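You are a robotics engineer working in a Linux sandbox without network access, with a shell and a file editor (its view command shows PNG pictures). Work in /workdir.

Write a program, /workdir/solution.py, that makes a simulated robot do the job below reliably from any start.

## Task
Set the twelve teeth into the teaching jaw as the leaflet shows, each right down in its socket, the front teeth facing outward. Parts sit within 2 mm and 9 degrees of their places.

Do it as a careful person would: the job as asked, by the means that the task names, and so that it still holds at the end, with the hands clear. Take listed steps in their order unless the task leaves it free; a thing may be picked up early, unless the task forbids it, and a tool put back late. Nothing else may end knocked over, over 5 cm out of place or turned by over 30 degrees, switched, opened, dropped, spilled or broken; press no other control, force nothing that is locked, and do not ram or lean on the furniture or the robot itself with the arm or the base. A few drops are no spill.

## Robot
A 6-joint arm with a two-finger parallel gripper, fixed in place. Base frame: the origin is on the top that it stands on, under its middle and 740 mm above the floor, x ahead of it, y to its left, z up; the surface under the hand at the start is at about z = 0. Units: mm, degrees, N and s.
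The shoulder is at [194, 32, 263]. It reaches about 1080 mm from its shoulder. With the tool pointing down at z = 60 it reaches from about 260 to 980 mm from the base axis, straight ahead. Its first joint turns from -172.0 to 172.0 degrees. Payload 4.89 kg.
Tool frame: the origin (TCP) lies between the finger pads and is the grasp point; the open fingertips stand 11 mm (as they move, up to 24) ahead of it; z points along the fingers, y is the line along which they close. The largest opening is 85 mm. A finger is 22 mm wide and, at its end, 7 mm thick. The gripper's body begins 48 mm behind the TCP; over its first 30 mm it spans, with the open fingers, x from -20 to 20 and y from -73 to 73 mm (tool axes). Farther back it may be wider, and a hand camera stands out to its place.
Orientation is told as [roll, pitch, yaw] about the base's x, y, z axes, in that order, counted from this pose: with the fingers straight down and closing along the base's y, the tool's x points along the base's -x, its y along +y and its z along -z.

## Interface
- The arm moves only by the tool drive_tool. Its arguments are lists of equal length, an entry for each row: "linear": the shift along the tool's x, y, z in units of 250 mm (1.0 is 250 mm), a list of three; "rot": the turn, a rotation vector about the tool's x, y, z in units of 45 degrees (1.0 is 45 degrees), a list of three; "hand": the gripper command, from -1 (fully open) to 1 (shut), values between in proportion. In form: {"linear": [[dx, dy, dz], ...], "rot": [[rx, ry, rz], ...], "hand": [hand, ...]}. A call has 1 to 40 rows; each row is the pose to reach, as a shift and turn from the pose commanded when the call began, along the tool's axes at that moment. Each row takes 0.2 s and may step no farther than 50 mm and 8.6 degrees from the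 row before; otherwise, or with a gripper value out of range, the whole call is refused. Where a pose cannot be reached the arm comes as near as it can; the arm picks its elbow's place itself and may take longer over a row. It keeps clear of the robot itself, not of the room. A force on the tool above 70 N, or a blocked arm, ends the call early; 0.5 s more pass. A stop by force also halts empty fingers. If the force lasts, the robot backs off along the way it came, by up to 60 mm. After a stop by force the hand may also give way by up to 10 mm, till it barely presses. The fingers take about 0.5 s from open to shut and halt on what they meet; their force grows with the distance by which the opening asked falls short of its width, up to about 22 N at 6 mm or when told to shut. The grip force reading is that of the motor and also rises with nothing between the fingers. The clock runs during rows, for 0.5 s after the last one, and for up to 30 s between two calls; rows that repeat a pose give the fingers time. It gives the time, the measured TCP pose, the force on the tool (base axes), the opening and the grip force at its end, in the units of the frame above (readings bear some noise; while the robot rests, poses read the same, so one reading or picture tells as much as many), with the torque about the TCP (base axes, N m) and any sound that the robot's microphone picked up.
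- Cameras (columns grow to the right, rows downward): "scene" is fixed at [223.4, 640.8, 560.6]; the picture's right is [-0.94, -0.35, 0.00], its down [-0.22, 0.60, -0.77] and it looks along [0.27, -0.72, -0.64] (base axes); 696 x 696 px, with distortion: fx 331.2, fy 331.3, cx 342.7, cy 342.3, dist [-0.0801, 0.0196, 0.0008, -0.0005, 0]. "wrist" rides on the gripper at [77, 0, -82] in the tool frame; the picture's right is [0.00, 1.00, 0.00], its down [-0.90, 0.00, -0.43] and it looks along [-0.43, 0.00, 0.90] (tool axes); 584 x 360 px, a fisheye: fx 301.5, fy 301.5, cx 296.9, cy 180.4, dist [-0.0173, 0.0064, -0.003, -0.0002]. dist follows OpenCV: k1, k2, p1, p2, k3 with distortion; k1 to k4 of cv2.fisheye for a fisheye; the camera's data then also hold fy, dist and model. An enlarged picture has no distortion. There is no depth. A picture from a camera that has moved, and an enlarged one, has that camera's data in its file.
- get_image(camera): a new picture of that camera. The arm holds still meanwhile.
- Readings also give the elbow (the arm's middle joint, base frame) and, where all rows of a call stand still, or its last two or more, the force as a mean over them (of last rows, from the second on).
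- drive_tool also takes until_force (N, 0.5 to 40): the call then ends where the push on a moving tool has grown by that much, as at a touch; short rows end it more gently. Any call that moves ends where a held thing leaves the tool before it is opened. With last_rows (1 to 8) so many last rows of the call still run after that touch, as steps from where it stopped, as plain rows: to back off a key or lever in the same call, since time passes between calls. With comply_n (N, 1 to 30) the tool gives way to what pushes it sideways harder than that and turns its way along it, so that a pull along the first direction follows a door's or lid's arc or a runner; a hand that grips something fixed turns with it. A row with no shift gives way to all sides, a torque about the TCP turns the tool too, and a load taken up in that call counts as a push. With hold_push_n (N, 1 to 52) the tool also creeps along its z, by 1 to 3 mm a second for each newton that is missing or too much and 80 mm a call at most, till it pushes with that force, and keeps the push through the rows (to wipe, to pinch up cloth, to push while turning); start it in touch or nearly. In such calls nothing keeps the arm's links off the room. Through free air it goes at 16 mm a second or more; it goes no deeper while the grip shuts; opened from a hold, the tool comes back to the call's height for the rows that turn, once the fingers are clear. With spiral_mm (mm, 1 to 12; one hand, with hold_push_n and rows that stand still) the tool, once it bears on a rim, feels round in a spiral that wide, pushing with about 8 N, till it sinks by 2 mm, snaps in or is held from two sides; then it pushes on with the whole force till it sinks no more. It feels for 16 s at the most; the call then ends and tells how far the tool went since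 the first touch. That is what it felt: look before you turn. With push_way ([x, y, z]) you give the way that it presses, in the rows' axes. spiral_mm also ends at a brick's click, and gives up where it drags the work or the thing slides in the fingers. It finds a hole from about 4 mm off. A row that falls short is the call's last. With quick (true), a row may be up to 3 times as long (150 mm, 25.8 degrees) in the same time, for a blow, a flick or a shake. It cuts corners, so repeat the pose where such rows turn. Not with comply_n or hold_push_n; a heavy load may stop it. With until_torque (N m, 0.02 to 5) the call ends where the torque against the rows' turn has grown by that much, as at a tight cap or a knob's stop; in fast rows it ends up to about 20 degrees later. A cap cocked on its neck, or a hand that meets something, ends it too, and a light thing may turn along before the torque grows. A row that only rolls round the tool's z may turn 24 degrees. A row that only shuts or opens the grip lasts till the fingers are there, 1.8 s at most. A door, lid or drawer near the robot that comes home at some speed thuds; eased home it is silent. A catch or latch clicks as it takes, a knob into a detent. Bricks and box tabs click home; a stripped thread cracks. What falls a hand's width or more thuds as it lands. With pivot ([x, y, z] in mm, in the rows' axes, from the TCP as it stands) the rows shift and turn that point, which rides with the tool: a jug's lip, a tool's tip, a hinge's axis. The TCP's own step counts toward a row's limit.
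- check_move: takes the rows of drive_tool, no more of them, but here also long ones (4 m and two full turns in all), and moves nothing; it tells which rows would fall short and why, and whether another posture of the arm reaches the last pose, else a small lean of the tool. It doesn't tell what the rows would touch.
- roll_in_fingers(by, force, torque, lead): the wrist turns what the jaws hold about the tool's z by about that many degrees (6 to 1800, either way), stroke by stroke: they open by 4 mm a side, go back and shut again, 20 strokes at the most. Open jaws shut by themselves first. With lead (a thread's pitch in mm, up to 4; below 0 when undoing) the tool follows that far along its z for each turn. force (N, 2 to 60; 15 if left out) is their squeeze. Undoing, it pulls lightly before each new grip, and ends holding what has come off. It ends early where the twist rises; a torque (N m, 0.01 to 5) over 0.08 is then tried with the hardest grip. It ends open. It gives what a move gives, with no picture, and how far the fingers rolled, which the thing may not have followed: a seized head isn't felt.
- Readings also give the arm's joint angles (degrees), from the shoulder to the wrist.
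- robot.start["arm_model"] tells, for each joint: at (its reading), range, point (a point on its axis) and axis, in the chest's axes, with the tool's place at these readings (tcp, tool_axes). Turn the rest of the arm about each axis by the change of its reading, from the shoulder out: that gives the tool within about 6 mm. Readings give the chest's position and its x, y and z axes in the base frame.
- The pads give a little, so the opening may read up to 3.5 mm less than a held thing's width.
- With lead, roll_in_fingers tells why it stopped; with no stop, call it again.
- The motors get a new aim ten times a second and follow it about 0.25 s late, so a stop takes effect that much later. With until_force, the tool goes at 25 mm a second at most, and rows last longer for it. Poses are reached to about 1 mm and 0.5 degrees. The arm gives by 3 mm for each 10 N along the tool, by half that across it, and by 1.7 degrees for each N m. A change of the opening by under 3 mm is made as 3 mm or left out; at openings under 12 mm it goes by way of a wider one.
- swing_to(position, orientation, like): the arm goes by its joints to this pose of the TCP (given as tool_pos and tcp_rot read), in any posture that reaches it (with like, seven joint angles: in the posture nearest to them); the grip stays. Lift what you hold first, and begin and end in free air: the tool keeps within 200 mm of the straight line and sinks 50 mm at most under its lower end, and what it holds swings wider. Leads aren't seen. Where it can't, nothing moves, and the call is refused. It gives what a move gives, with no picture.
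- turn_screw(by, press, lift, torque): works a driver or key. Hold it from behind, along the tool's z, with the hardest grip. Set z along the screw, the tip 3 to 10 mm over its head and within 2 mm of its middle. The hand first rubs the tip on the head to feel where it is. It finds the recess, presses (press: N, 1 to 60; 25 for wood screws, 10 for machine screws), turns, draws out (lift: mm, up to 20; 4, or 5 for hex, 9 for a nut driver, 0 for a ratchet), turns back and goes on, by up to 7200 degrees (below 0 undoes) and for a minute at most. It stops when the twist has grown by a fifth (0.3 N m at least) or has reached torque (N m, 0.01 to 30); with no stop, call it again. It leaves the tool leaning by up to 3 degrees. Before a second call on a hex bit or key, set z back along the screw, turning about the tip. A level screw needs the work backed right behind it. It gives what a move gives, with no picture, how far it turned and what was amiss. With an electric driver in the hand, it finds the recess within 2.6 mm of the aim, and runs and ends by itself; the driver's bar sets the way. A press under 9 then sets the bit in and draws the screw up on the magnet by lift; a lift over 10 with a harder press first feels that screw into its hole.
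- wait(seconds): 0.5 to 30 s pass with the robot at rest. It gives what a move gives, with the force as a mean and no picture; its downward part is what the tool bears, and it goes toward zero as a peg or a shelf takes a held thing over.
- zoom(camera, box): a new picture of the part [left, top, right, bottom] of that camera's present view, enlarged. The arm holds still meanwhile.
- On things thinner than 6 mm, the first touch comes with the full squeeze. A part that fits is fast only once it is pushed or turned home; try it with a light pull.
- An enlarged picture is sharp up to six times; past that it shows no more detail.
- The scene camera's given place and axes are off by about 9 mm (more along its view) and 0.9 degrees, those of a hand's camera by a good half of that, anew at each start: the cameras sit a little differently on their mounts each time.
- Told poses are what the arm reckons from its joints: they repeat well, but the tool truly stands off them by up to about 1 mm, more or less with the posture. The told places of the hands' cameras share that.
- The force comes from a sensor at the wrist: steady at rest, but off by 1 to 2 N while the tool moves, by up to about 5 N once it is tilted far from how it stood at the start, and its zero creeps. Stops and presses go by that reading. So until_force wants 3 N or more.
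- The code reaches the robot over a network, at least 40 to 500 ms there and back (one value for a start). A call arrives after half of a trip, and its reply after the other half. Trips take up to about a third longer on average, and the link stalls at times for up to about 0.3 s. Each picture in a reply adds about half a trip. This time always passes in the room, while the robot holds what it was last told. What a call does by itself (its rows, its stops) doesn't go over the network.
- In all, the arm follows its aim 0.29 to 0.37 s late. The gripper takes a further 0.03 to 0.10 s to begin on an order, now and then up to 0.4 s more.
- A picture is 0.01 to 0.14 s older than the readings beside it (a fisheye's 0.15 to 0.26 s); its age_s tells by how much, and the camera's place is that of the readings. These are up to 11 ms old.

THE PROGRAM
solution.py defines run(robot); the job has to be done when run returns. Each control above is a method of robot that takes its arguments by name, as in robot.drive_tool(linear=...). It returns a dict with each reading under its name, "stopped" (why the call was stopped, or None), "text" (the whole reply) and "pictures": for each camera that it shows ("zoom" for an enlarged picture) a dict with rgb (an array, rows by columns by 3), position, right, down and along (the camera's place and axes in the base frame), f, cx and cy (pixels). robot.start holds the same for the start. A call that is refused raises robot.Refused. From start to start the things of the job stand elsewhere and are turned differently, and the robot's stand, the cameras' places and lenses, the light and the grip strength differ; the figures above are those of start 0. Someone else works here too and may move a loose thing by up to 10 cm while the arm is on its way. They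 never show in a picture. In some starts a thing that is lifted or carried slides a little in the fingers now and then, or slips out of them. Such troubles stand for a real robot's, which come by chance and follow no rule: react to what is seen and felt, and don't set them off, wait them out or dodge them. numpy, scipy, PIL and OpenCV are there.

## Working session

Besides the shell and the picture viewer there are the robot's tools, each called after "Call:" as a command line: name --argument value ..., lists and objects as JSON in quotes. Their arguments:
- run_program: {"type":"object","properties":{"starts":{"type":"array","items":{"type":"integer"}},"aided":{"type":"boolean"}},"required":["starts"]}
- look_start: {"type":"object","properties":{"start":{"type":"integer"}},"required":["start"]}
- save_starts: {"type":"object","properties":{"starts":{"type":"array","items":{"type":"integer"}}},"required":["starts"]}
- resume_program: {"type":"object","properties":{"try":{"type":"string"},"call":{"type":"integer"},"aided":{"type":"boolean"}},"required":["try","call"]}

Start 0 reads:
time_s: 0.0
tool_pos: [290.1, -383.5, 312.1]
tcp_rot: [0.0, 0.0, 0.0]
ft_force: [0.0, 0.0, 0.0]
ft_torque: [0.0, 0.0, 0.0]
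opening: 85.3
grasp_force: 0.0
joint angles: [-76.5, -5.7, 0.0, 115.4, 109.6, 90.0, -76.5]
elbow: [56.9, 42.8, 686.1]
chest position: [0.0, -0.1, 263.0]
chest axes: [[1.0, 0.0002, 0.0], [-0.0002, 1.0, 0.0], [0.0, 0.0, 1.0]]
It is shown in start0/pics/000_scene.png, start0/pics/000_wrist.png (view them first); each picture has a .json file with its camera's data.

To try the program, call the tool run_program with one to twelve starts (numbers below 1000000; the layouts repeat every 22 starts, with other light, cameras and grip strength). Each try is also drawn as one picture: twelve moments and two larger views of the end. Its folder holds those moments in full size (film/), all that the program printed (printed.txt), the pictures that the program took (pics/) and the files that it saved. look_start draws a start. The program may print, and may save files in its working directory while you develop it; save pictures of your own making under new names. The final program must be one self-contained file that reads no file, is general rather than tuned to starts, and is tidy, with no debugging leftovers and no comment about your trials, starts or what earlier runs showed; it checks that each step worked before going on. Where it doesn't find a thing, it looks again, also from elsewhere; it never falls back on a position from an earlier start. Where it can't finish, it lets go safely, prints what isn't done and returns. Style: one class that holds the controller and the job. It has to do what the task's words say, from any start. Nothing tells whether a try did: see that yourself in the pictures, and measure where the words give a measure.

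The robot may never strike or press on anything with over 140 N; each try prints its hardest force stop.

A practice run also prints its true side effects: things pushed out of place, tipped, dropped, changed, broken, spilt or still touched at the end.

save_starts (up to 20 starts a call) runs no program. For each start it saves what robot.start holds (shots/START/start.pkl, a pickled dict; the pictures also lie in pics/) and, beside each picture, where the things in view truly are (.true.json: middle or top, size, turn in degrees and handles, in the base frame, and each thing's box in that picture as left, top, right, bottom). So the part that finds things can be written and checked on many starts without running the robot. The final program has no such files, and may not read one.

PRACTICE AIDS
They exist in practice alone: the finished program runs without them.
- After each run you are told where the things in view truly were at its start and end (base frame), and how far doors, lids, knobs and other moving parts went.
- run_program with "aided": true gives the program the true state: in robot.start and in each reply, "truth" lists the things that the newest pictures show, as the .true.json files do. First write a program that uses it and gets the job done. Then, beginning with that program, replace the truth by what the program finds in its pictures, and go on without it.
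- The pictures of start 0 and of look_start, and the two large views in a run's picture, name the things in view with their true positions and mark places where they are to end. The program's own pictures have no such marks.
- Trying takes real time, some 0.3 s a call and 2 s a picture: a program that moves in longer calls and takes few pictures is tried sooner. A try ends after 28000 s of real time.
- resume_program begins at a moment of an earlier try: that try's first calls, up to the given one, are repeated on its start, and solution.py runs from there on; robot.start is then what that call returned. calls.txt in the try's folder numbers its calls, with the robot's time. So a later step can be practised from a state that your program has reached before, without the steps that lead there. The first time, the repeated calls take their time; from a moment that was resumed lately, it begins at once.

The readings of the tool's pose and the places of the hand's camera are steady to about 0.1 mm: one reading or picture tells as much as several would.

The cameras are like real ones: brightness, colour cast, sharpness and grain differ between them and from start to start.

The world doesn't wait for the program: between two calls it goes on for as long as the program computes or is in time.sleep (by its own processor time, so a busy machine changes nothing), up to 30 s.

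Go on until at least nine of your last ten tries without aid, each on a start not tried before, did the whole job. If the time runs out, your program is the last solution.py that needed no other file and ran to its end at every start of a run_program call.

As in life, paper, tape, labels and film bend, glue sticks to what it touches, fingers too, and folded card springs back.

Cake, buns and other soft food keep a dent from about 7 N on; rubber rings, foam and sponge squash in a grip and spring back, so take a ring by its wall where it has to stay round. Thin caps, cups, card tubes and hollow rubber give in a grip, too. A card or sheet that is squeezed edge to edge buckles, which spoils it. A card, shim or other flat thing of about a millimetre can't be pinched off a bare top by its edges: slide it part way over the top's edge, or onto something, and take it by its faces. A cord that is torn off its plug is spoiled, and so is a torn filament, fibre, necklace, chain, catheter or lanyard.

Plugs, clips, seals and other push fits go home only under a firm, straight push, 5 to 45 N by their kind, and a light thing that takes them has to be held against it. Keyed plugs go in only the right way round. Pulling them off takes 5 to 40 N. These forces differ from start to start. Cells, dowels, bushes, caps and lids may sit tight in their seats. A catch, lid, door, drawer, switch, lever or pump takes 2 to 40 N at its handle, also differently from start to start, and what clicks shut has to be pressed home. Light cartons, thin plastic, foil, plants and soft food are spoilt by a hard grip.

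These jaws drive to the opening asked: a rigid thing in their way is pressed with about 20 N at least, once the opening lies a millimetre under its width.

```bash
cd /workdir; ls -laR . | head -50; cat start0/pics/*.json; nproc; free -g; python3 -c "import cv2, scipy, numpy; print(cv2.__version__, scipy.__version__, numpy.__version__)"; pip list 2>/dev/null
```

```text
.:
total 16
drwxr-xr-x  4 agent agent 4096 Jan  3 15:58 .
drwxr-xr-x 22 root  root  4096 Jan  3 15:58 ..
drwxr-xr-x  2 agent agent 4096 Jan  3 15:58 pics
drwxr-xr-x  3 agent agent 4096 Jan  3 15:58 start0

./pics:
total 8
drwxr-xr-x 2 agent agent 4096 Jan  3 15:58 .
drwxr-xr-x 4 agent agent 4096 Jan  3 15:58 ..

./start0:
total 12
drwxr-xr-x 3 agent agent 4096 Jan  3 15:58 .
drwxr-xr-x 4 agent agent 4096 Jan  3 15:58 ..
drwxr-xr-x 2 agent agent 4096 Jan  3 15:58 pics

./start0/pics:
total 908
drwxr-xr-x 2 agent agent   4096 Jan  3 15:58 .
drwxr-xr-x 3 agent agent   4096 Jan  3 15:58 ..
-rw-r--r-- 1 agent agent    273 Jan  1  1970 000_scene.json
-rw-r--r-- 1 agent agent 670261 Jan  1  1970 000_scene.png
-rw-r--r-- 1 agent agent    267 Jan  1  1970 000_wrist.json
-rw-r--r-- 1 agent agent 240174 Jan  1  1970 000_wrist.png
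{"position": [223.4, 640.8, 560.6], "right": [-0.9382, -0.346, 0.0], "down": [-0.2208, 0.5986, -0.7701], "along": [0.2665, -0.7225, -0.638], "f": 331.2, "cx": 342.7, "cy": 342.3, "fy": 331.3, "dist": [-0.0801, 0.0196, 0.0008, -0.0005, 0], "model": "radial", "age_s": 0.043}{"position": [213.0, -383.3, 393.4], "right": [-0.0018, 1.0, -0.0007], "down": [0.9028, 0.0019, 0.43], "along": [0.43, 0.0001, -0.9028], "f": 301.5, "cx": 296.9, "cy": 180.4, "fy": 301.5, "dist": [-0.0173, 0.0064, -0.003, -0.0002], "model": "fisheye", "age_s": 0.226}2
               total        used        free      shared  buff/cache   available
Mem:               3           0           3           0           0           3
Swap:              0           0           0
4.12.0 1.16.1 2.3.5
```

View /workdir/start0/pics/000_scene.png

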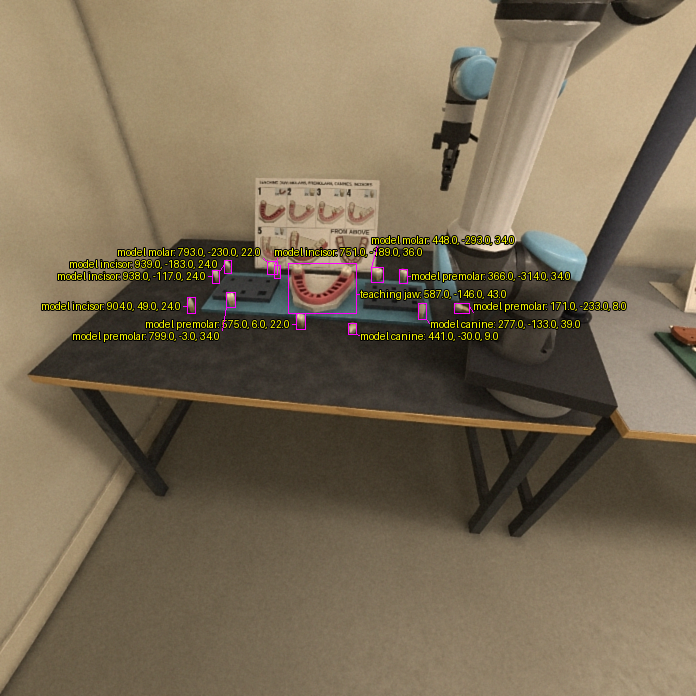

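View /workdir/start0/pics/000_wrist.png

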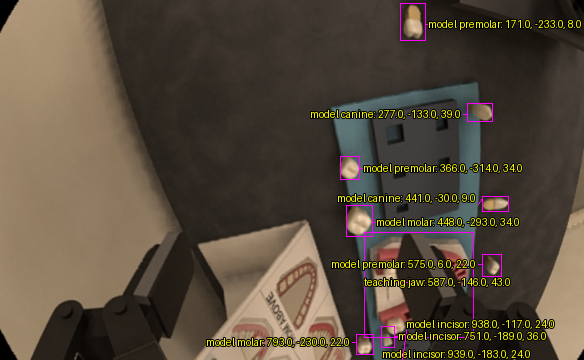

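Call:
save_starts --starts '[0,1,2,3,4,5,6,7,8,9,10,11,12,13,14,15,16,17,18,19]'

```text
shots/0: start.pkl, pics/000_scene.true.json, pics/000_wrist.true.json
shots/1: start.pkl, pics/000_scene.true.json, pics/000_wrist.true.json
shots/2: start.pkl, pics/000_scene.true.json, pics/000_wrist.true.json
shots/3: start.pkl, pics/000_scene.true.json, pics/000_wrist.true.json
shots/4: start.pkl, pics/000_scene.true.json, pics/000_wrist.true.json
shots/5: start.pkl, pics/000_scene.true.json, pics/000_wrist.true.json
shots/6: start.pkl, pics/000_scene.true.json, pics/000_wrist.true.json
shots/7: start.pkl, pics/000_scene.true.json, pics/000_wrist.true.json
shots/8: start.pkl, pics/000_scene.true.json, pics/000_wrist.true.json
shots/9: start.pkl, pics/000_scene.true.json, pics/000_wrist.true.json
shots/10: start.pkl, pics/000_scene.true.json, pics/000_wrist.true.json
shots/11: start.pkl, pics/000_scene.true.json, pics/000_wrist.true.json
shots/12: start.pkl, pics/000_scene.true.json, pics/000_wrist.true.json
shots/13: start.pkl, pics/000_scene.true.json, pics/000_wrist.true.json
shots/14: start.pkl, pics/000_scene.true.json, pics/000_wrist.true.json
shots/15: start.pkl, pics/000_scene.true.json, pics/000_wrist.true.json
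shots/16: start.pkl, pics/000_scene.true.json, pics/000_wrist.true.json
shots/17: start.pkl, pics/000_scene.true.json, pics/000_wrist.true.json
shots/18: start.pkl, pics/000_scene.true.json, pics/000_wrist.true.json
shots/19: start.pkl, pics/000_scene.true.json, pics/000_wrist.true.json
```

Call:
look_start --start 1

```text
time_s: 0.0
tool_pos: [485.5, -106.2, 258.6]
tcp_rot: [0.0, 0.0, 0.0]
ft_force: [0.0, 0.0, 0.0]
ft_torque: [0.0, 0.0, 0.0]
opening: 85.2
grasp_force: 0.1
joint angles: [-31.8, -3.7, 0.0, 122.1, 118.4, 90.0, -31.8]
elbow: [41.0, 19.9, 687.1]
chest position: [0.1, -0.1, 263.0]
chest axes: [[1.0, 0.0, 0.0], [0.0, 1.0, 0.0], [0.0, 0.0, 1.0]]
pictures: runs/002_start1/pics/000_scene.png, runs/002_start1/pics/000_wrist.png
```

```bash
cd /workdir; ls -R shots/0 runs; python3 -m json.tool shots/0/pics/000_scene.true.json | tr -d ' \n' | sed 's/},{/},\n{/g'; echo; python3 -c "
import pickle
d=pickle.load(open('shots/0/start.pkl','rb'))
for k,v in d.items():
    if k=='pictures':
        for c,p in v.items(): print(c,{a:(b if a!='rgb' else b.shape) for a,b in p.items()})
    else: print(k,v)
"
```

```text
runs:
002_start1

runs/002_start1:
pics

runs/002_start1/pics:
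000_scene.json
000_scene.png
000_wrist.json
000_wrist.png

shots/0:
pics
start.pkl

shots/0/pics:
000_scene.json
000_scene.png
000_scene.true.json
000_wrist.json
000_wrist.png
000_wrist.true.json
{"time_s":0.0,"things":[{"name":"teachingjaw","centre":[587.0,-146.0,43.0],"size":[216.0,190.0,61.0],"yaw":-166.0,"tilt":0,"foot_top_z":[12.0,73.0],"box":[288,263,356,313]},
{"name":"modelincisor","centre":[751.0,-189.0,36.0],"size":[17.0,17.0,48.0],"yaw":-64.0,"tilt":0,"foot_top_z":[12.0,60.0],"box":[274,265,280,278]},
{"name":"modelincisor","centre":[939.0,-183.0,24.0],"size":[17.0,17.0,48.0],"yaw":95.0,"tilt":0,"foot_top_z":[0.0,48.0],"box":[224,260,231,273]},
{"name":"modelincisor","centre":[904.0,49.0,24.0],"size":[17.0,17.0,48.0],"yaw":-58.0,"tilt":0,"foot_top_z":[0.0,48.0],"box":[187,297,195,313]},
{"name":"modelincisor","centre":[938.0,-117.0,24.0],"size":[17.0,17.0,48.0],"yaw":-146.0,"tilt":0,"foot_top_z":[0.0,48.0],"box":[212,270,219,283]},
{"name":"modelcanine","centre":[277.0,-133.0,39.0],"size":[20.0,21.0,53.0],"yaw":179.0,"tilt":0,"foot_top_z":[12.0,65.0],"box":[418,303,426,319]},
{"name":"modelcanine","centre":[441.0,-30.0,9.0],"size":[20.0,21.0,53.0],"yaw":62.0,"tilt":81,"foot_top_z":[-7.0,24.0],"box":[348,323,356,334]},
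{"name":"modelpremolar","centre":[575.0,6.0,22.0],"size":[20.0,23.0,45.0],"yaw":80.0,"tilt":0,"foot_top_z":[0.0,45.0],"box":[296,313,305,329]},
{"name":"modelpremolar","centre":[799.0,-3.0,34.0],"size":[20.0,23.0,45.0],"yaw":135.0,"tilt":0,"foot_top_z":[12.0,57.0],"box":[226,292,235,307]},
{"name":"modelpremolar","centre":[366.0,-314.0,34.0],"size":[20.0,23.0,45.0],"yaw":-121.0,"tilt":0,"foot_top_z":[12.0,57.0],"box":[399,269,407,283]},
{"name":"modelpremolar","centre":[171.0,-233.0,8.0],"size":[20.0,23.0,45.0],"yaw":173.0,"tilt":81,"foot_top_z":[-6.0,22.0],"box":[454,303,469,313]},
{"name":"modelmolar","centre":[793.0,-230.0,22.0],"size":[32.0,30.0,43.0],"yaw":-177.0,"tilt":0,"foot_top_z":[0.0,43.0],"box":[267,261,277,274]},
{"name":"modelmolar","centre":[448.0,-293.0,34.0],"size":[32.0,30.0,43.0],"yaw":-29.0,"tilt":0,"foot_top_z":[12.0,55.0],"box":[371,267,383,282]}]}
stopped None
text time_s: 0.0
tool_pos: [290.1, -383.5, 312.1]
tcp_rot: [0.0, 0.0, 0.0]
ft_force: [0.0, 0.0, 0.0]
ft_torque: [0.0, 0.0, 0.0]
opening: 85.3
grasp_force: 0.0
joint angles: [-76.5, -5.7, 0.0, 115.4, 109.6, 90.0, -76.5]
elbow: [56.9, 42.8, 686.1]
chest position: [0.0, -0.1, 263.0]
chest axes: [[1.0, 0.0002, 0.0], [-0.0002, 1.0, 0.0], [0.0, 0.0, 1.0]]
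time_s 0.0
tool_pos [290.1, -383.5, 312.1]
tcp_rot [0.0, 0.0, 0.0]
ft_force [0.0, 0.0, 0.0]
ft_torque [0.0, 0.0, 0.0]
opening 85.3
grasp_force 0.0
joint angles [-76.5, -5.7, 0.0, 115.4, 109.6, 90.0, -76.5]
elbow [56.9, 42.8, 686.1]
chest position [0.0, -0.1, 263.0]
chest axes [[1.0, 0.0002, 0.0], [-0.0002, 1.0, 0.0], [0.0, 0.0, 1.0]]
scene {'position': array([223.4, 640.8, 560.6]), 'right': array([-0.9382, -0.346 ,  0.    ]), 'down': array([-0.2208,  0.5986, -0.7701]), 'along': array([ 0.2665, -0.7225, -0.638 ]), 'f': 331.2, 'cx': 342.7, 'cy': 342.3, 'fy': 331.3, 'dist': array([-0.0801,  0.0196,  0.0008, -0.0005,  0.    ]), 'model': 'radial', 'age_s': 0.043, 'rgb': (696, 696, 3)}
wrist {'position': array([ 213. , -383.3,  393.4]), 'right': array([-1.8e-03,  1.0e+00, -7.0e-04]), 'down': array([0.9028, 0.0019, 0.43  ]), 'along': array([ 4.300e-01,  1.000e-04, -9.028e-01]), 'f': 301.5, 'cx': 296.9, 'cy': 180.4, 'fy': 301.5, 'dist': array([-0.0173,  0.0064, -0.003 , -0.0002]), 'model': 'fisheye', 'age_s': 0.226, 'rgb': (360, 584, 3)}
arm_model {'at': [-76.47, -5.75, 0.0, 115.38, 109.65, 90.01, -76.5], 'range': [[-170.0, 170.0], [-95.0, 112.0], [0.0, 0.0], [2.0, 164.0], [-66.0, 273.0], [-170.0, 170.0], [-175.0, 175.0]], 'point': [[60.0, 0.0, 0.0], [194.2, 32.3, 0.0], [194.2, 32.3, 0.0], [56.9, 43.0, 422.9], [143.2, -315.9, 291.2], [266.7, -286.2, 291.2], [290.1, -383.5, 191.2]], 'axis': [[0.0, 0.0, 1.0], [0.9723, 0.2339, 0.0], [0.0, 0.0, 0.0], [0.9723, 0.2339, 0.0], [-0.9723, -0.2339, 0.0], [-0.2339, 0.9723, -0.0002], [-0.0001, -0.0002, -1.0]], 'slides': [False, False, False, False, False, False, False], 'tcp': [290.0, -383.5, 49.1], 'tool_axes': [[-1.0, -0.0004, 0.0001], [-0.0004, 1.0, -0.0002], [-0.0001, -0.0002, -1.0]]}
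```

View /workdir/runs/002_start1/pics/000_scene.png

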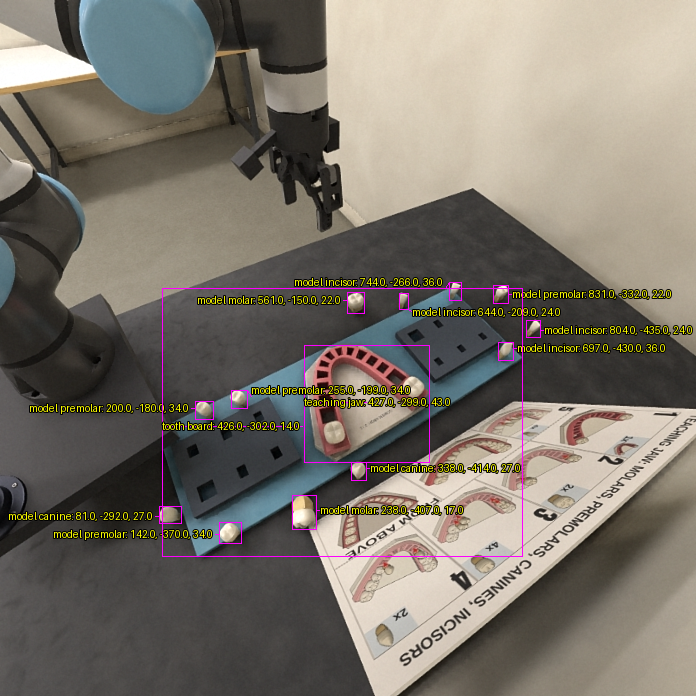

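View /workdir/runs/002_start1/pics/000_wrist.png

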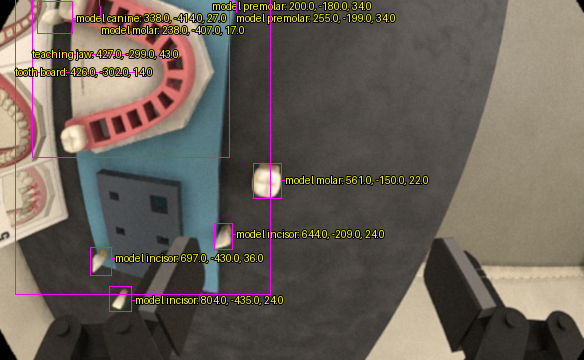

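```bash
cd /workdir; cat > ov.py <<'E'
import json,pickle,numpy as np,cv2
for s in range(20):
    d=pickle.load(open(f'shots/{s}/start.pkl','rb'))
    th={}
    for c in ('scene','wrist'):
        for t in json.load(open(f'shots/{s}/pics/000_{c}.true.json'))['things']:
            th[(t['name'],tuple(t['centre']))]=t
    print('START',s,d['tool_pos'],d['tcp_rot'],'scene',d['pictures']['scene']['position'],d['pictures']['scene']['rgb'].shape,d['pictures']['scene']['f'],d['pictures']['wrist']['rgb'].shape,d['pictures']['wrist']['f'],d['pictures']['wrist']['model'])
    o=[]
    for k,t in sorted(th.items()):
        if t['name'].startswith('model'):
            o.append(f"{t['name'][5:8]}({t['centre'][0]:.0f},{t['centre'][1]:.0f},{t['centre'][2]:.0f})"+(f"T{t['tilt']}" if t['tilt'] else ''))
        else: print('   ',t['name'],t['centre'],t['size'],t['yaw'])
    print('   ',len(o),' '.join(o))
ims=[cv2.resize(cv2.imread(f'shots/{s}/pics/000_scene.png'),(480,480)) for s in range(20)]
cv2.imwrite('m1.png',np.vstack([np.hstack(ims[i*4:i*4+4]) for i in range(0,3)]))
cv2.imwrite('m2.png',np.vstack([np.hstack(ims[i*4:i*4+4]) for i in range(3,5)]))
E
python3 ov.py
```

```text
START 0 [290.1, -383.5, 312.1] [0.0, 0.0, 0.0] scene [223.4 640.8 560.6] (696, 696, 3) 331.2 (360, 584, 3) 301.5 fisheye
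    teaching jaw [587.0, -146.0, 43.0] [216.0, 190.0, 61.0] -166.0
    12  ca(277,-133,39)  ca(441,-30,9)T81  in(751,-189,36)  in(904,49,24)  in(938,-117,24)  in(939,-183,24)  mo(448,-293,34)  mo(793,-230,22)  pr(171,-233,8)T81  pr(366,-314,34)  pr(575,6,22)  pr(799,-3,34)
START 1 [485.5, -106.2, 258.6] [0.0, 0.0, 0.0] scene [ 224.7 -494.4  558.3] (696, 696, 3) 336.9 (360, 584, 3) 301.5 fisheye
    teaching jaw [427.0, -299.0, 43.0] [216.0, 190.0, 61.0] 171.0
    tooth board [426.0, -302.0, 14.0] [660.0, 220.0, 28.0] 171.0
    12  ca(81,-292,27)  ca(338,-414,27)  in(644,-209,24)  in(697,-430,36)  in(744,-266,36)  in(804,-435,24)  mo(238,-407,17)T87  mo(561,-150,22)  pr(142,-370,34)  pr(200,-180,34)  pr(255,-199,34)  pr(831,-332,22)
START 2 [354.5, -389.8, 294.3] [0.0, 0.0, 0.2] scene [402.5 637.6 566.7] (696, 696, 3) 340.4 (360, 584, 3) 301.5 fisheye
    leaflet [606.0, -499.0, 133.0] [420.0, 193.0, 265.0] -173.0
    teaching jaw [577.0, -262.0, 43.0] [216.0, 190.0, 61.0] 165.0
    tooth board [570.0, -208.0, 14.0] [660.0, 220.0, 28.0] -173.0
    12  ca(242,-315,27)  ca(659,-63,27)  in(647,-102,36)  in(737,-82,36)  in(834,-385,6)T83  in(937,-136,24)  mo(334,-110,22)  mo(801,-49,22)  pr(213,-265,22)  pr(275,-370,22)  pr(378,-307,34)  pr(850,-97,34)
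START 3 [539.5, -186.6, 329.5] [0.0, 0.0, 0.1] scene [ 399.9 -645.2  716.9] (696, 696, 3) 291.4 (360, 584, 3) 301.5 fisheye
    leaflet [544.0, -543.0, 133.0] [420.0, 193.0, 265.0] -91.0
    teaching jaw [204.0, -466.0, 43.0] [216.0, 190.0, 61.0] -72.0
    12  ca(322,-834,27)  ca(407,-705,9)T81  in(168,-269,36)  in(337,-279,36)  in(352,-233,36)  in(401,-366,24)  mo(169,-88,13)T82  mo(395,-767,22)  pr(138,-665,8)T80  pr(172,-231,34)  pr(371,-419,34)  pr(404,-539,22)
START 4 [464.9, 187.8, 276.3] [-0.1, 0.0, 0.0] scene [223.7 641.7 559.9] (696, 696, 3) 388.1 (360, 584, 3) 301.5 fisheye
    teaching jaw [576.0, -146.0, 43.0] [216.0, 190.0, 61.0] -166.0
    tooth board [537.0, -78.0, 14.0] [660.0, 220.0, 28.0] -166.0
    12  ca(209,-237,27)  ca(536,36,39)  in(451,32,24)  in(471,-10,36)  in(666,95,6)T85  in(852,54,24)  mo(264,-306,13)T82  mo(812,-108,34)  pr(188,-201,22)  pr(558,-24,34)  pr(641,12,34)  pr(907,-82,22)
START 5 [33.6, -457.2, 285.9] [0.0, 0.0, 0.1] scene [ 396.5 -647.4  713.7] (696, 696, 3) 306.8 (360, 584, 3) 301.5 fisheye
    teaching jaw [348.0, -449.0, 43.0] [216.0, 190.0, 61.0] -80.0
    tooth board [351.0, -448.0, 14.0] [660.0, 220.0, 28.0] -80.0
    12  ca(241,-565,27)  ca(490,-722,39)  in(180,-315,6)T85  in(308,-57,9)T94  in(392,-93,24)  in(419,-301,36)  mo(449,-222,22)  mo(466,-625,34)  pr(340,-120,34)  pr(485,-478,22)  pr(487,-790,22)  pr(520,-655,22)
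START 6 [263.5, -381.3, 263.1] [0.0, 0.0, 0.0] scene [ 395.8 -645.5  552.3] (696, 696, 3) 290.6 (360, 584, 3) 301.5 fisheye
    leaflet [536.0, -412.0, 133.0] [420.0, 193.0, 265.0] -83.0
    teaching jaw [146.0, -569.0, 43.0] [216.0, 190.0, 61.0] 2.0
    tooth board [247.0, -568.0, 14.0] [660.0, 220.0, 28.0] -85.0
    12  ca(358,-495,18)T58  ca(378,-833,39)  in(120,-323,36)  in(140,-361,36)  in(365,-543,24)  in(412,-255,6)T85  mo(374,-228,14)T79  mo(461,-653,14)T79  pr(159,-712,34)  pr(244,-222,8)T80  pr(347,-745,34)  pr(388,-354,22)
START 7 [516.5, -329.2, 354.4] [0.0, 0.0, 0.0] scene [402.2 490.7 720.3] (696, 696, 3) 297.9 (360, 584, 3) 301.5 fisheye
    leaflet [503.0, -578.0, 133.0] [420.0, 193.0, 265.0] 178.0
    teaching jaw [522.0, -238.0, 43.0] [216.0, 190.0, 61.0] -18.0
    tooth board [519.0, -324.0, 14.0] [660.0, 220.0, 28.0] 177.0
    12  ca(156,-351,27)  ca(216,-390,39)  in(599,-389,36)  in(690,-161,24)  in(708,-243,36)  in(829,-242,36)  mo(359,-423,34)  mo(876,-342,13)T82  pr(313,-189,22)  pr(421,-420,34)  pr(470,-393,34)  pr(627,-468,10)T83
START 8 [416.9, 274.3, 368.8] [-0.1, -0.1, -0.2] scene [ 401.7 -489.7  561.3] (696, 696, 3) 313.8 (360, 584, 3) 301.5 fisheye
    leaflet [500.0, 427.0, 133.0] [420.0, 193.0, 265.0] -15.0
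    teaching jaw [494.0, 94.0, 43.0] [216.0, 190.0, 61.0] -19.0
    tooth board [509.0, 147.0, 14.0] [660.0, 220.0, 28.0] -11.0
    12  ca(750,220,27)  ca(886,160,27)  in(200,106,36)  in(237,310,36)  in(330,52,24)  in(603,264,24)  mo(256,103,34)  mo(859,116,22)  pr(318,288,34)  pr(658,257,8)T80  pr(705,25,34)  pr(768,-35,22)
START 9 [450.2, -86.9, 315.8] [0.0, 0.0, 0.0] scene [  56.  -497.1  717.9] (696, 696, 3) 333.2 (360, 584, 3) 301.5 fisheye
    leaflet [646.0, 78.0, 133.0] [420.0, 193.0, 265.0] -48.0
    teaching jaw [501.0, -205.0, 43.0] [216.0, 190.0, 61.0] -43.0
    tooth board [503.0, -203.0, 14.0] [660.0, 220.0, 28.0] -43.0
    12  ca(539,-377,39)  ca(873,-298,11)T94  in(331,126,24)  in(352,-228,24)  in(459,-38,36)  in(552,-24,24)  mo(270,-96,34)  mo(734,-370,34)  pr(375,21,35)  pr(667,-468,35)  pr(672,-249,35)  pr(808,-423,23)
START 10 [378.7, -346.2, 263.2] [0.1, 0.1, -0.1] scene [ 403.5 -641.9  559.5] (696, 696, 3) 291.6 (360, 584, 3) 301.5 fisheye
    teaching jaw [556.0, -110.0, 43.0] [216.0, 190.0, 61.0] 8.0
    tooth board [555.0, -107.0, 14.0] [660.0, 220.0, 28.0] 8.0
    12  ca(652,42,9)T83  ca(783,-109,39)  in(316,-20,24)  in(317,-233,36)  in(366,-261,24)  in(607,62,24)  mo(366,22,13)T82  mo(911,70,22)  pr(249,-233,34)  pr(661,80,23)  pr(823,30,34)  pr(824,-206,8)T81
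START 11 [623.9, 153.1, 349.6] [-0.1, 0.0, -0.1] scene [402.4 492.1 719. ] (696, 696, 3) 300.3 (360, 584, 3) 301.5 fisheye
    teaching jaw [584.0, -9.0, 43.0] [216.0, 190.0, 61.0] -72.0
    tooth board [603.0, 46.0, 14.0] [660.0, 220.0, 28.0] -149.0
    12  ca(359,8,39)  ca(570,227,9)T81  in(665,236,24)  in(827,32,24)  in(887,80,24)  in(906,201,24)  mo(308,-204,13)T82  mo(772,308,22)  pr(333,-28,34)  pr(367,-230,22)  pr(459,111,22)  pr(786,260,34)
START 12 [338.1, 510.1, 270.3] [0.0, 0.0, -0.1] scene [ 54.2 646.9 717.2] (696, 696, 3) 388.8 (360, 584, 3) 301.5 fisheye
    leaflet [-39.0, 526.0, 133.0] [420.0, 193.0, 265.0] 87.0
    teaching jaw [275.0, 541.0, 43.0] [216.0, 190.0, 61.0] 85.0
    tooth board [272.0, 542.0, 14.0] [660.0, 220.0, 28.0] 85.0
    12  ca(104,591,27)  ca(163,739,13)T113  in(127,284,24)  in(167,399,36)  in(335,221,36)  in(351,256,36)  mo(369,779,34)  mo(377,295,22)  pr(94,231,10)T81  pr(108,681,23)  pr(176,843,23)  pr(378,838,35)
START 13 [424.3, -368.6, 315.5] [0.0, 0.0, 0.0] scene [ 401.4 -493.5  717.8] (696, 696, 3) 290.9 (360, 584, 3) 301.5 fisheye
    leaflet [519.0, -540.0, 133.0] [420.0, 193.0, 265.0] 174.0
    teaching jaw [524.0, -269.0, 43.0] [216.0, 190.0, 61.0] 177.0
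    tooth board [524.0, -272.0, 14.0] [660.0, 220.0, 28.0] 177.0
    12  ca(167,-342,27)  ca(242,-361,39)  in(670,-149,24)  in(694,-366,36)  in(725,-416,9)T94  in(887,-242,24)  mo(339,-388,22)  mo(883,-306,22)  pr(142,-296,22)  pr(180,-241,14)T104  pr(550,-394,22)  pr(812,-197,34)
START 14 [186.1, -403.1, 332.8] [0.0, -0.1, -0.2] scene [ 399.2 -497.3  716.3] (696, 696, 3) 400.4 (360, 584, 3) 301.5 fisheye
    leaflet [397.0, -607.0, 133.0] [420.0, 193.0, 265.0] 172.0
    teaching jaw [470.0, -355.0, 43.0] [216.0, 190.0, 61.0] -166.0
    tooth board [473.0, -319.0, 14.0] [660.0, 220.0, 28.0] 171.0
    12  ca(115,-357,27)  ca(250,-151,27)  in(696,-255,36)  in(778,-241,24)  in(810,-431,24)  in(844,-293,24)  mo(119,-281,22)  mo(741,-557,22)T179  pr(177,-377,34)  pr(302,-328,34)  pr(402,-186,22)  pr(596,-205,22)
START 15 [158.3, -609.9, 297.5] [0.0, 0.0, -0.1] scene [ 223.1 -501.1  716.4] (696, 696, 3) 315.8 (360, 584, 3) 301.5 fisheye
    leaflet [497.0, -590.0, 133.0] [420.0, 193.0, 265.0] 169.0
    teaching jaw [474.0, -257.0, 43.0] [216.0, 190.0, 61.0] -20.0
    12  ca(176,-359,39)  ca(267,-156,27)  in(599,-432,36)  in(730,-273,36)  in(838,-281,24)  in(849,-350,24)  mo(98,-293,22)  mo(710,-457,34)  pr(157,-400,22)  pr(283,-204,34)  pr(323,-408,34)  pr(643,-216,22)
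START 16 [421.2, -189.0, 308.8] [-0.1, 0.0, 0.0] scene [ 401.9 -492.9  558.3] (696, 696, 3) 371.8 (360, 584, 3) 301.5 fisheye
    leaflet [556.0, -493.0, 133.0] [420.0, 193.0, 265.0] -176.0
    teaching jaw [526.0, -104.0, 43.0] [216.0, 190.0, 61.0] 178.0
    tooth board [534.0, -179.0, 14.0] [660.0, 220.0, 28.0] -176.0
    12  ca(506,-348,27)  ca(561,-264,39)  in(688,-23,6)T85  in(788,-248,36)  in(789,-45,24)  in(906,-219,24)  mo(251,-303,34)  mo(856,-72,34)  pr(169,-336,22)  pr(331,-319,22)  pr(606,-295,22)  pr(673,-246,34)
START 17 [68.7, -469.3, 368.9] [0.0, 0.0, 0.0] scene [ 396.2 -499.1  716.6] (696, 696, 3) 285.9 (360, 584, 3) 301.5 fisheye
    leaflet [139.0, -471.0, 133.0] [420.0, 193.0, 265.0] 104.0
    teaching jaw [462.0, -459.0, 43.0] [216.0, 190.0, 61.0] 118.0
    12  ca(208,-124,27)  ca(275,-368,39)  in(341,-622,36)  in(359,-720,36)  in(436,-802,24)  in(602,-689,8)T85  mo(450,-182,34)  mo(545,-635,34)  pr(252,-252,35)  pr(258,-389,10)T83  pr(266,-201,35)  pr(505,-804,8)T80
START 18 [-120.4, 584.5, 279.0] [0.0, 0.0, 0.0] scene [393.3 650.2 717.9] (696, 696, 3) 323.4 (360, 584, 3) 301.5 fisheye
    leaflet [-137.0, 664.0, 133.0] [420.0, 193.0, 265.0] 52.0
    teaching jaw [143.0, 580.0, 43.0] [216.0, 190.0, 61.0] 143.0
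    tooth board [136.0, 538.0, 14.0] [660.0, 220.0, 28.0] 54.0
    12  ca(113,755,9)T83  ca(322,574,27)  in(-50,502,24)  in(10,193,24)  in(60,450,36)  in(107,269,24)  mo(-49,418,34)  mo(192,862,14)T79  pr(-150,374,8)T81  pr(95,348,34)  pr(285,837,34)  pr(369,720,34)
START 19 [245.5, -381.8, 279.1] [0.1, 0.1, 0.0] scene [ 223.9 -647.4  556.9] (696, 696, 3) 303.3 (360, 584, 3) 301.5 fisheye
    leaflet [50.0, -570.0, 133.0] [420.0, 193.0, 265.0] 104.0
    teaching jaw [324.0, -475.0, 43.0] [216.0, 190.0, 61.0] 100.0
    tooth board [322.0, -475.0, 14.0] [660.0, 220.0, 28.0] 100.0
    12  ca(174,-195,39)  ca(443,-394,27)  in(250,-688,36)  in(326,-816,24)  in(367,-846,24)  in(498,-686,6)T85  mo(401,-178,22)  mo(455,-659,34)  pr(150,-263,22)  pr(180,-417,22)  pr(182,-132,22)  pr(470,-566,22)
```

View /workdir/m1.png

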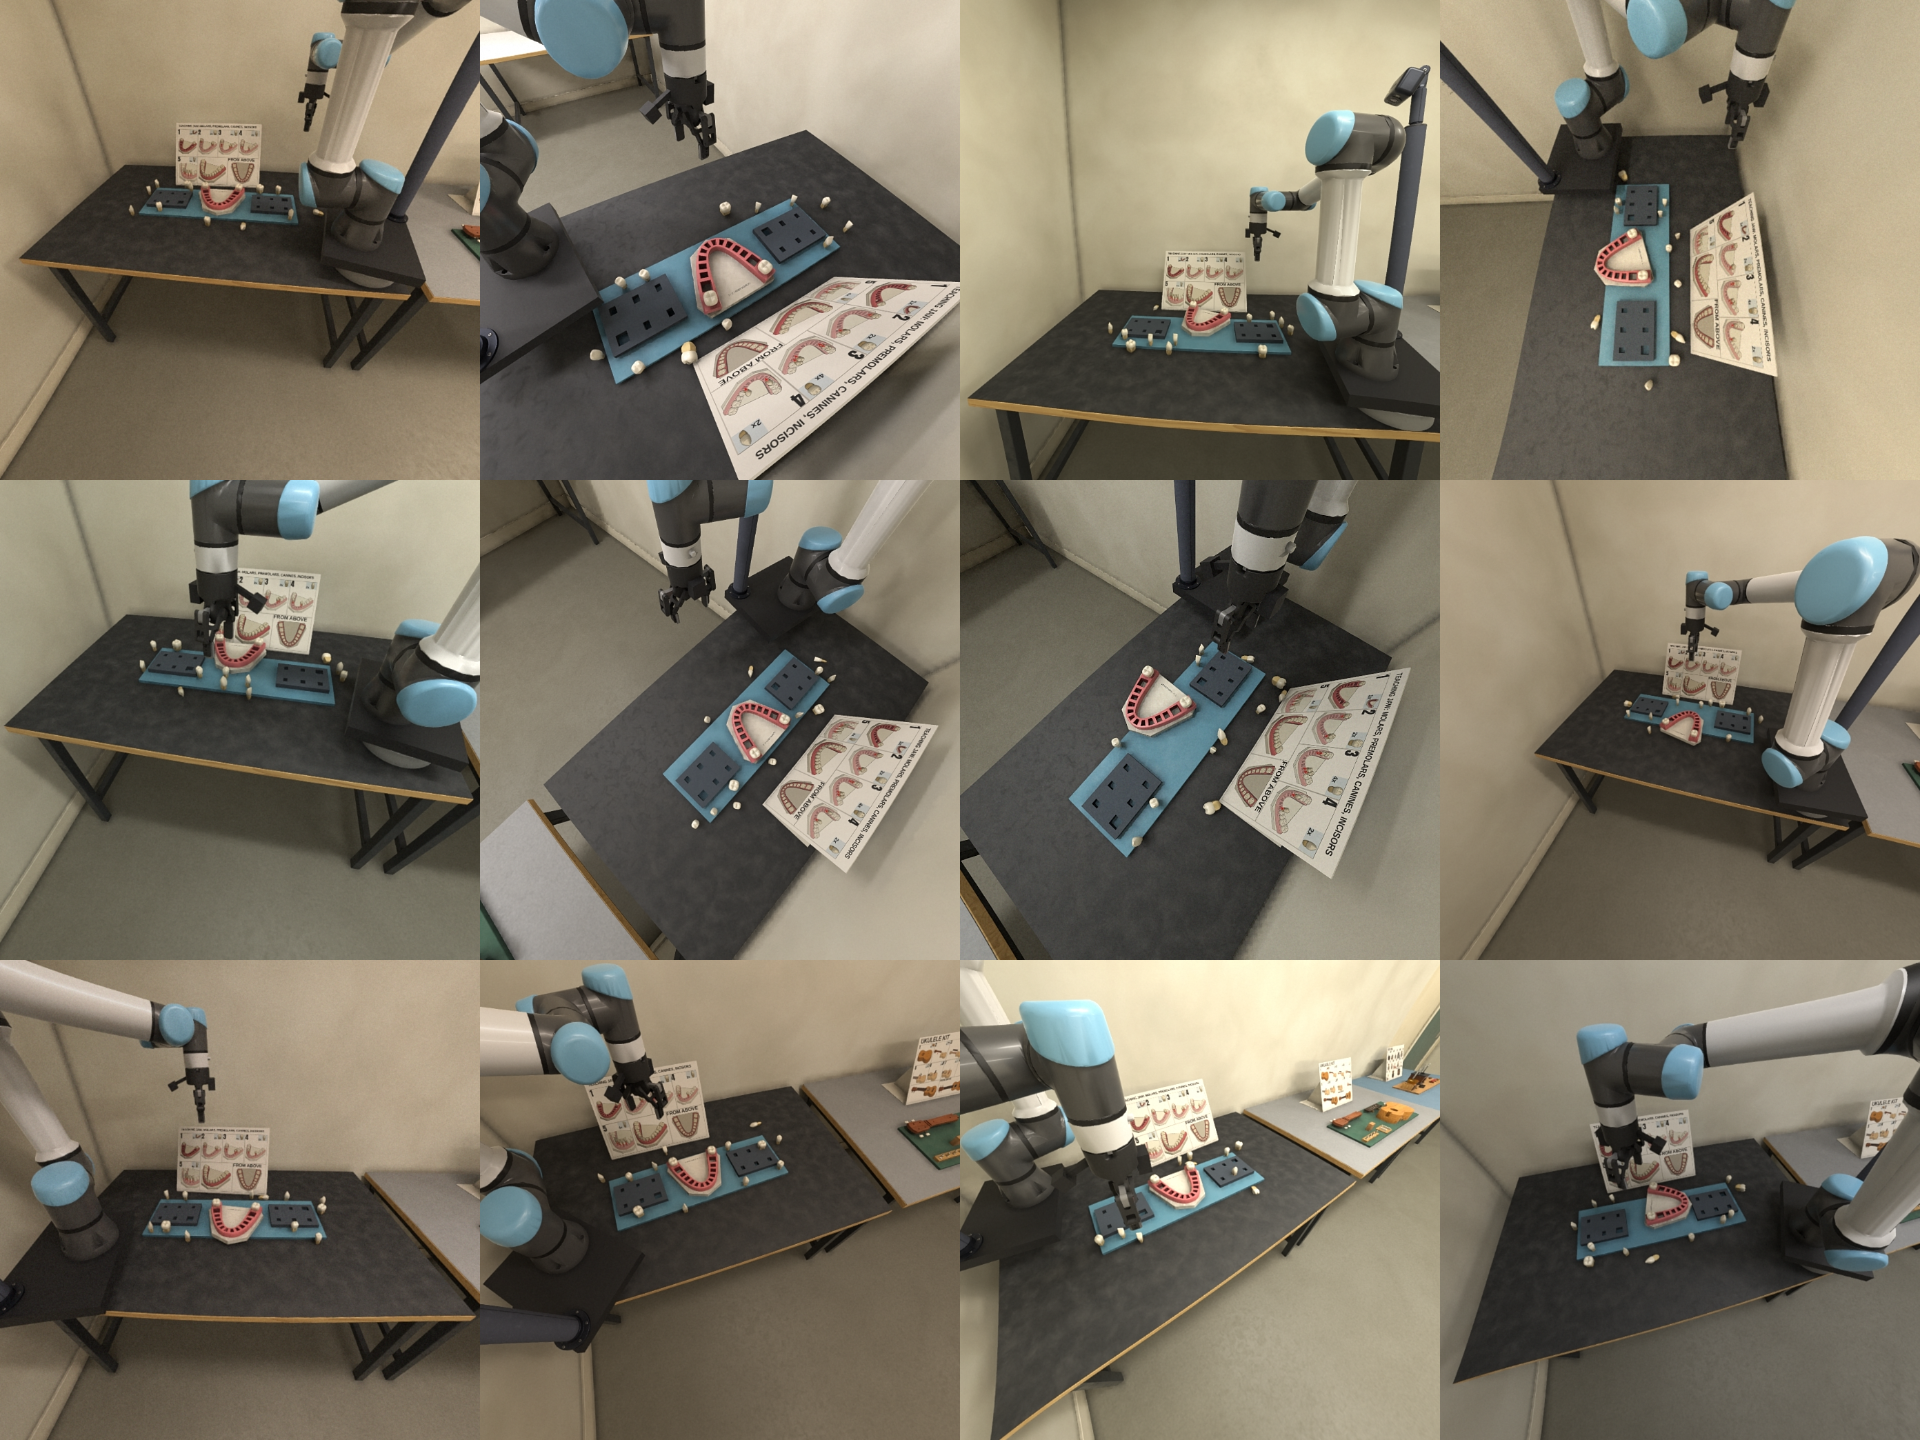

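View /workdir/m2.png

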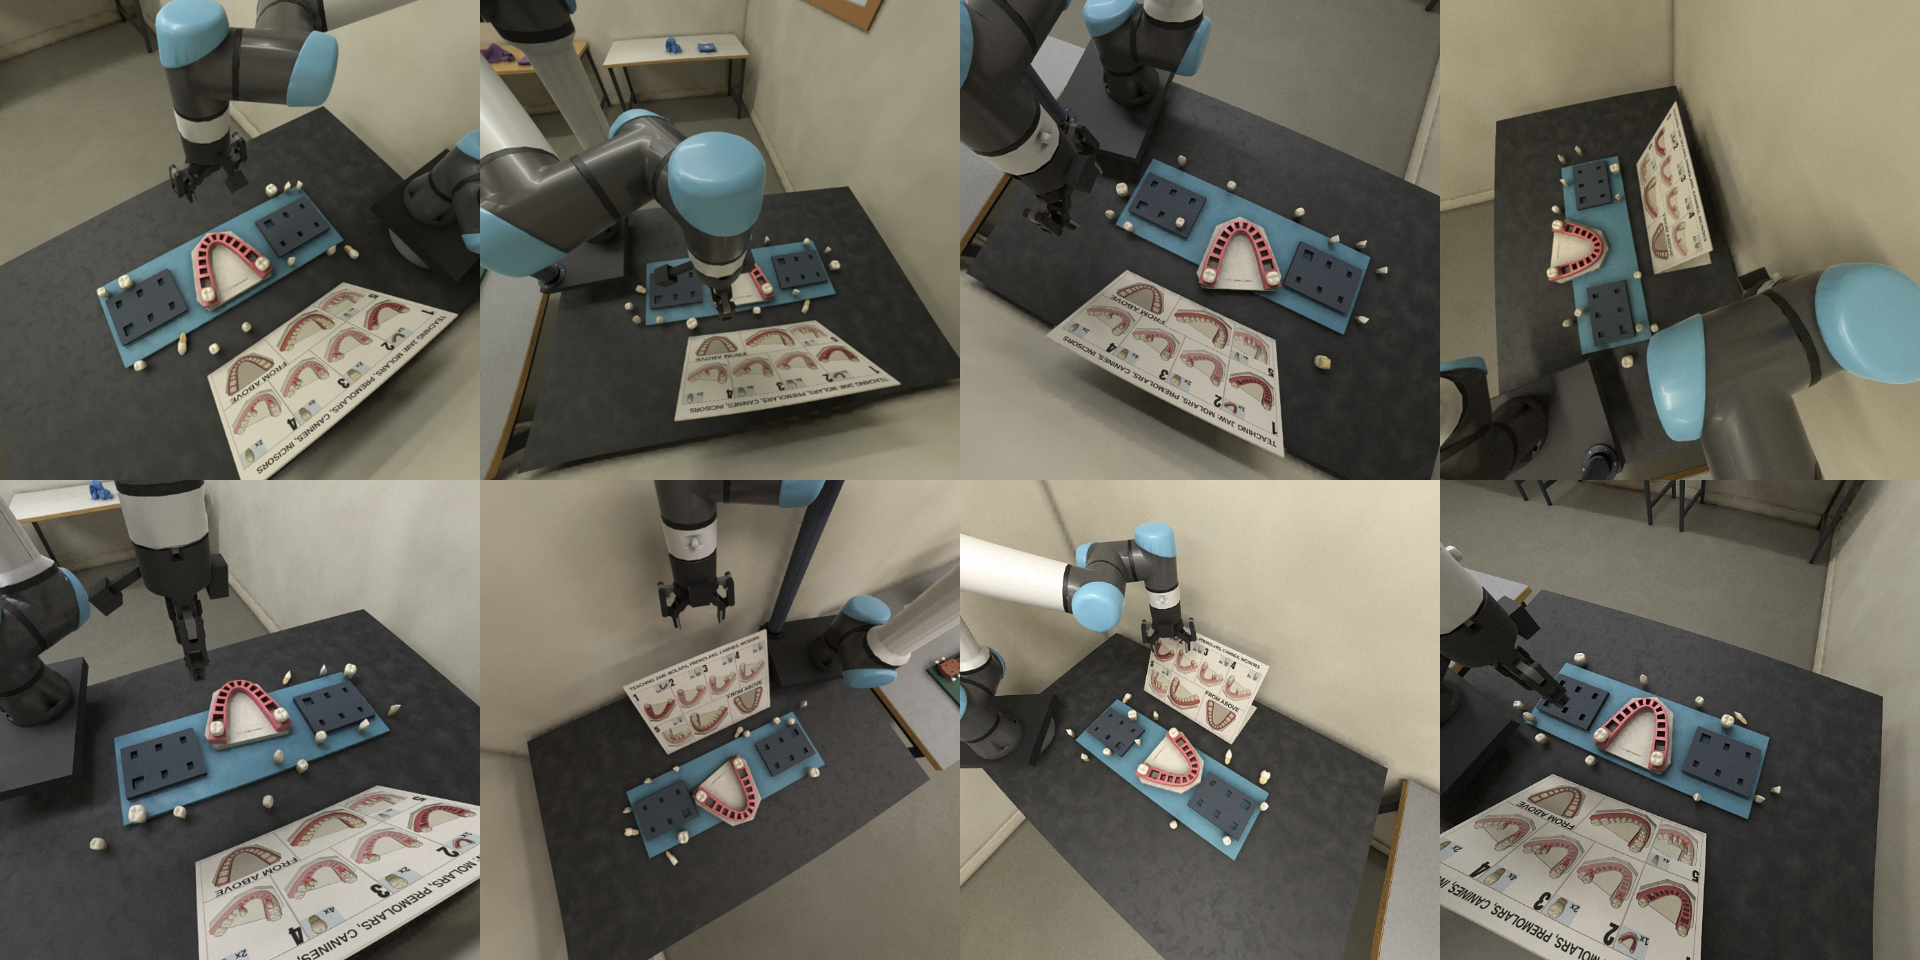

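```bash
cd /workdir; cat > solution.py <<'E'
import numpy as np, pickle
from scipy.spatial.transform import Rotation as Ro
R0=np.diag([-1.,1,-1])
def Rof(rpy): return Ro.from_euler('xyz',rpy,degrees=True).as_matrix()@R0
class X:
    def __init__(s,r):
        s.r=r; s.p=np.array(r.start['tool_pos']); s.R=Rof(r.start['tcp_rot']); s.h=-1; s.log=[]
    def go(s,p,R,h=None,**k):
        if h is not None: s.h=h
        p=np.array(p,float)
        while True:
            d=s.R.T@(p-s.p); w=Ro.from_matrix(s.R.T@R).as_rotvec(degrees=True)
            n=max(1,int(np.ceil(max(np.linalg.norm(d)/40,np.linalg.norm(w)/8))))
            m=min(n,38)
            f=[(i+1)/n for i in range(m)]; f+= [f[-1]]*2
            o=s.r.drive_tool(linear=[(d*a/250).tolist() for a in f],rot=[(w*a/45).tolist() for a in f],hand=[s.h]*len(f),**k)
            s.p=s.p+s.R@d*f[-1]; s.R=s.R@Ro.from_rotvec(w*f[-1],degrees=True).as_matrix()
            if m==n: return o
    def keep(s,o,tag):
        s.log.append((tag,o))
def run(robot):
    x=X(robot)
    print(robot.start.keys())
    o=robot.zoom(camera='scene',box=[310,380,696,696]); x.keep(o,'leaf')
    print(o['text']); print({k:(v if k!='rgb' else v.shape) for k,v in o['pictures']['zoom'].items()})
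    print(o.get('truth'))
    o=robot.zoom(camera='scene',box=[300,340,440,480]); x.keep(o,'jaw')
    print({k:(v if k!='rgb' else v.shape) for k,v in o['pictures']['zoom'].items()})
    o=x.go([400,-299,200],Rof([0,0,0]))
    print(o['text'],o.keys(),o['pictures'].keys())
    o=robot.get_image(camera='wrist'); x.keep(o,'w')
    print(o['text'])
    o=robot.zoom(camera='wrist',box=[150,30,430,250]); x.keep(o,'wz')
    print({k:(v if k!='rgb' else v.shape) for k,v in o['pictures']['zoom'].items()})
    o=robot.zoom(camera='wrist',box=[250,100,350,200]); x.keep(o,'wz')
    print({k:(v if k!='rgb' else v.shape) for k,v in o['pictures']['zoom'].items()})
    o=x.go([400,-299,200],Rof([0,0,0]),h=1)
    print(o['text'])
    o=robot.get_image(camera='wrist'); x.keep(o,'w')
    pickle.dump(x.log,open('log.pkl','wb'))
E
```

```text
(no output)
```

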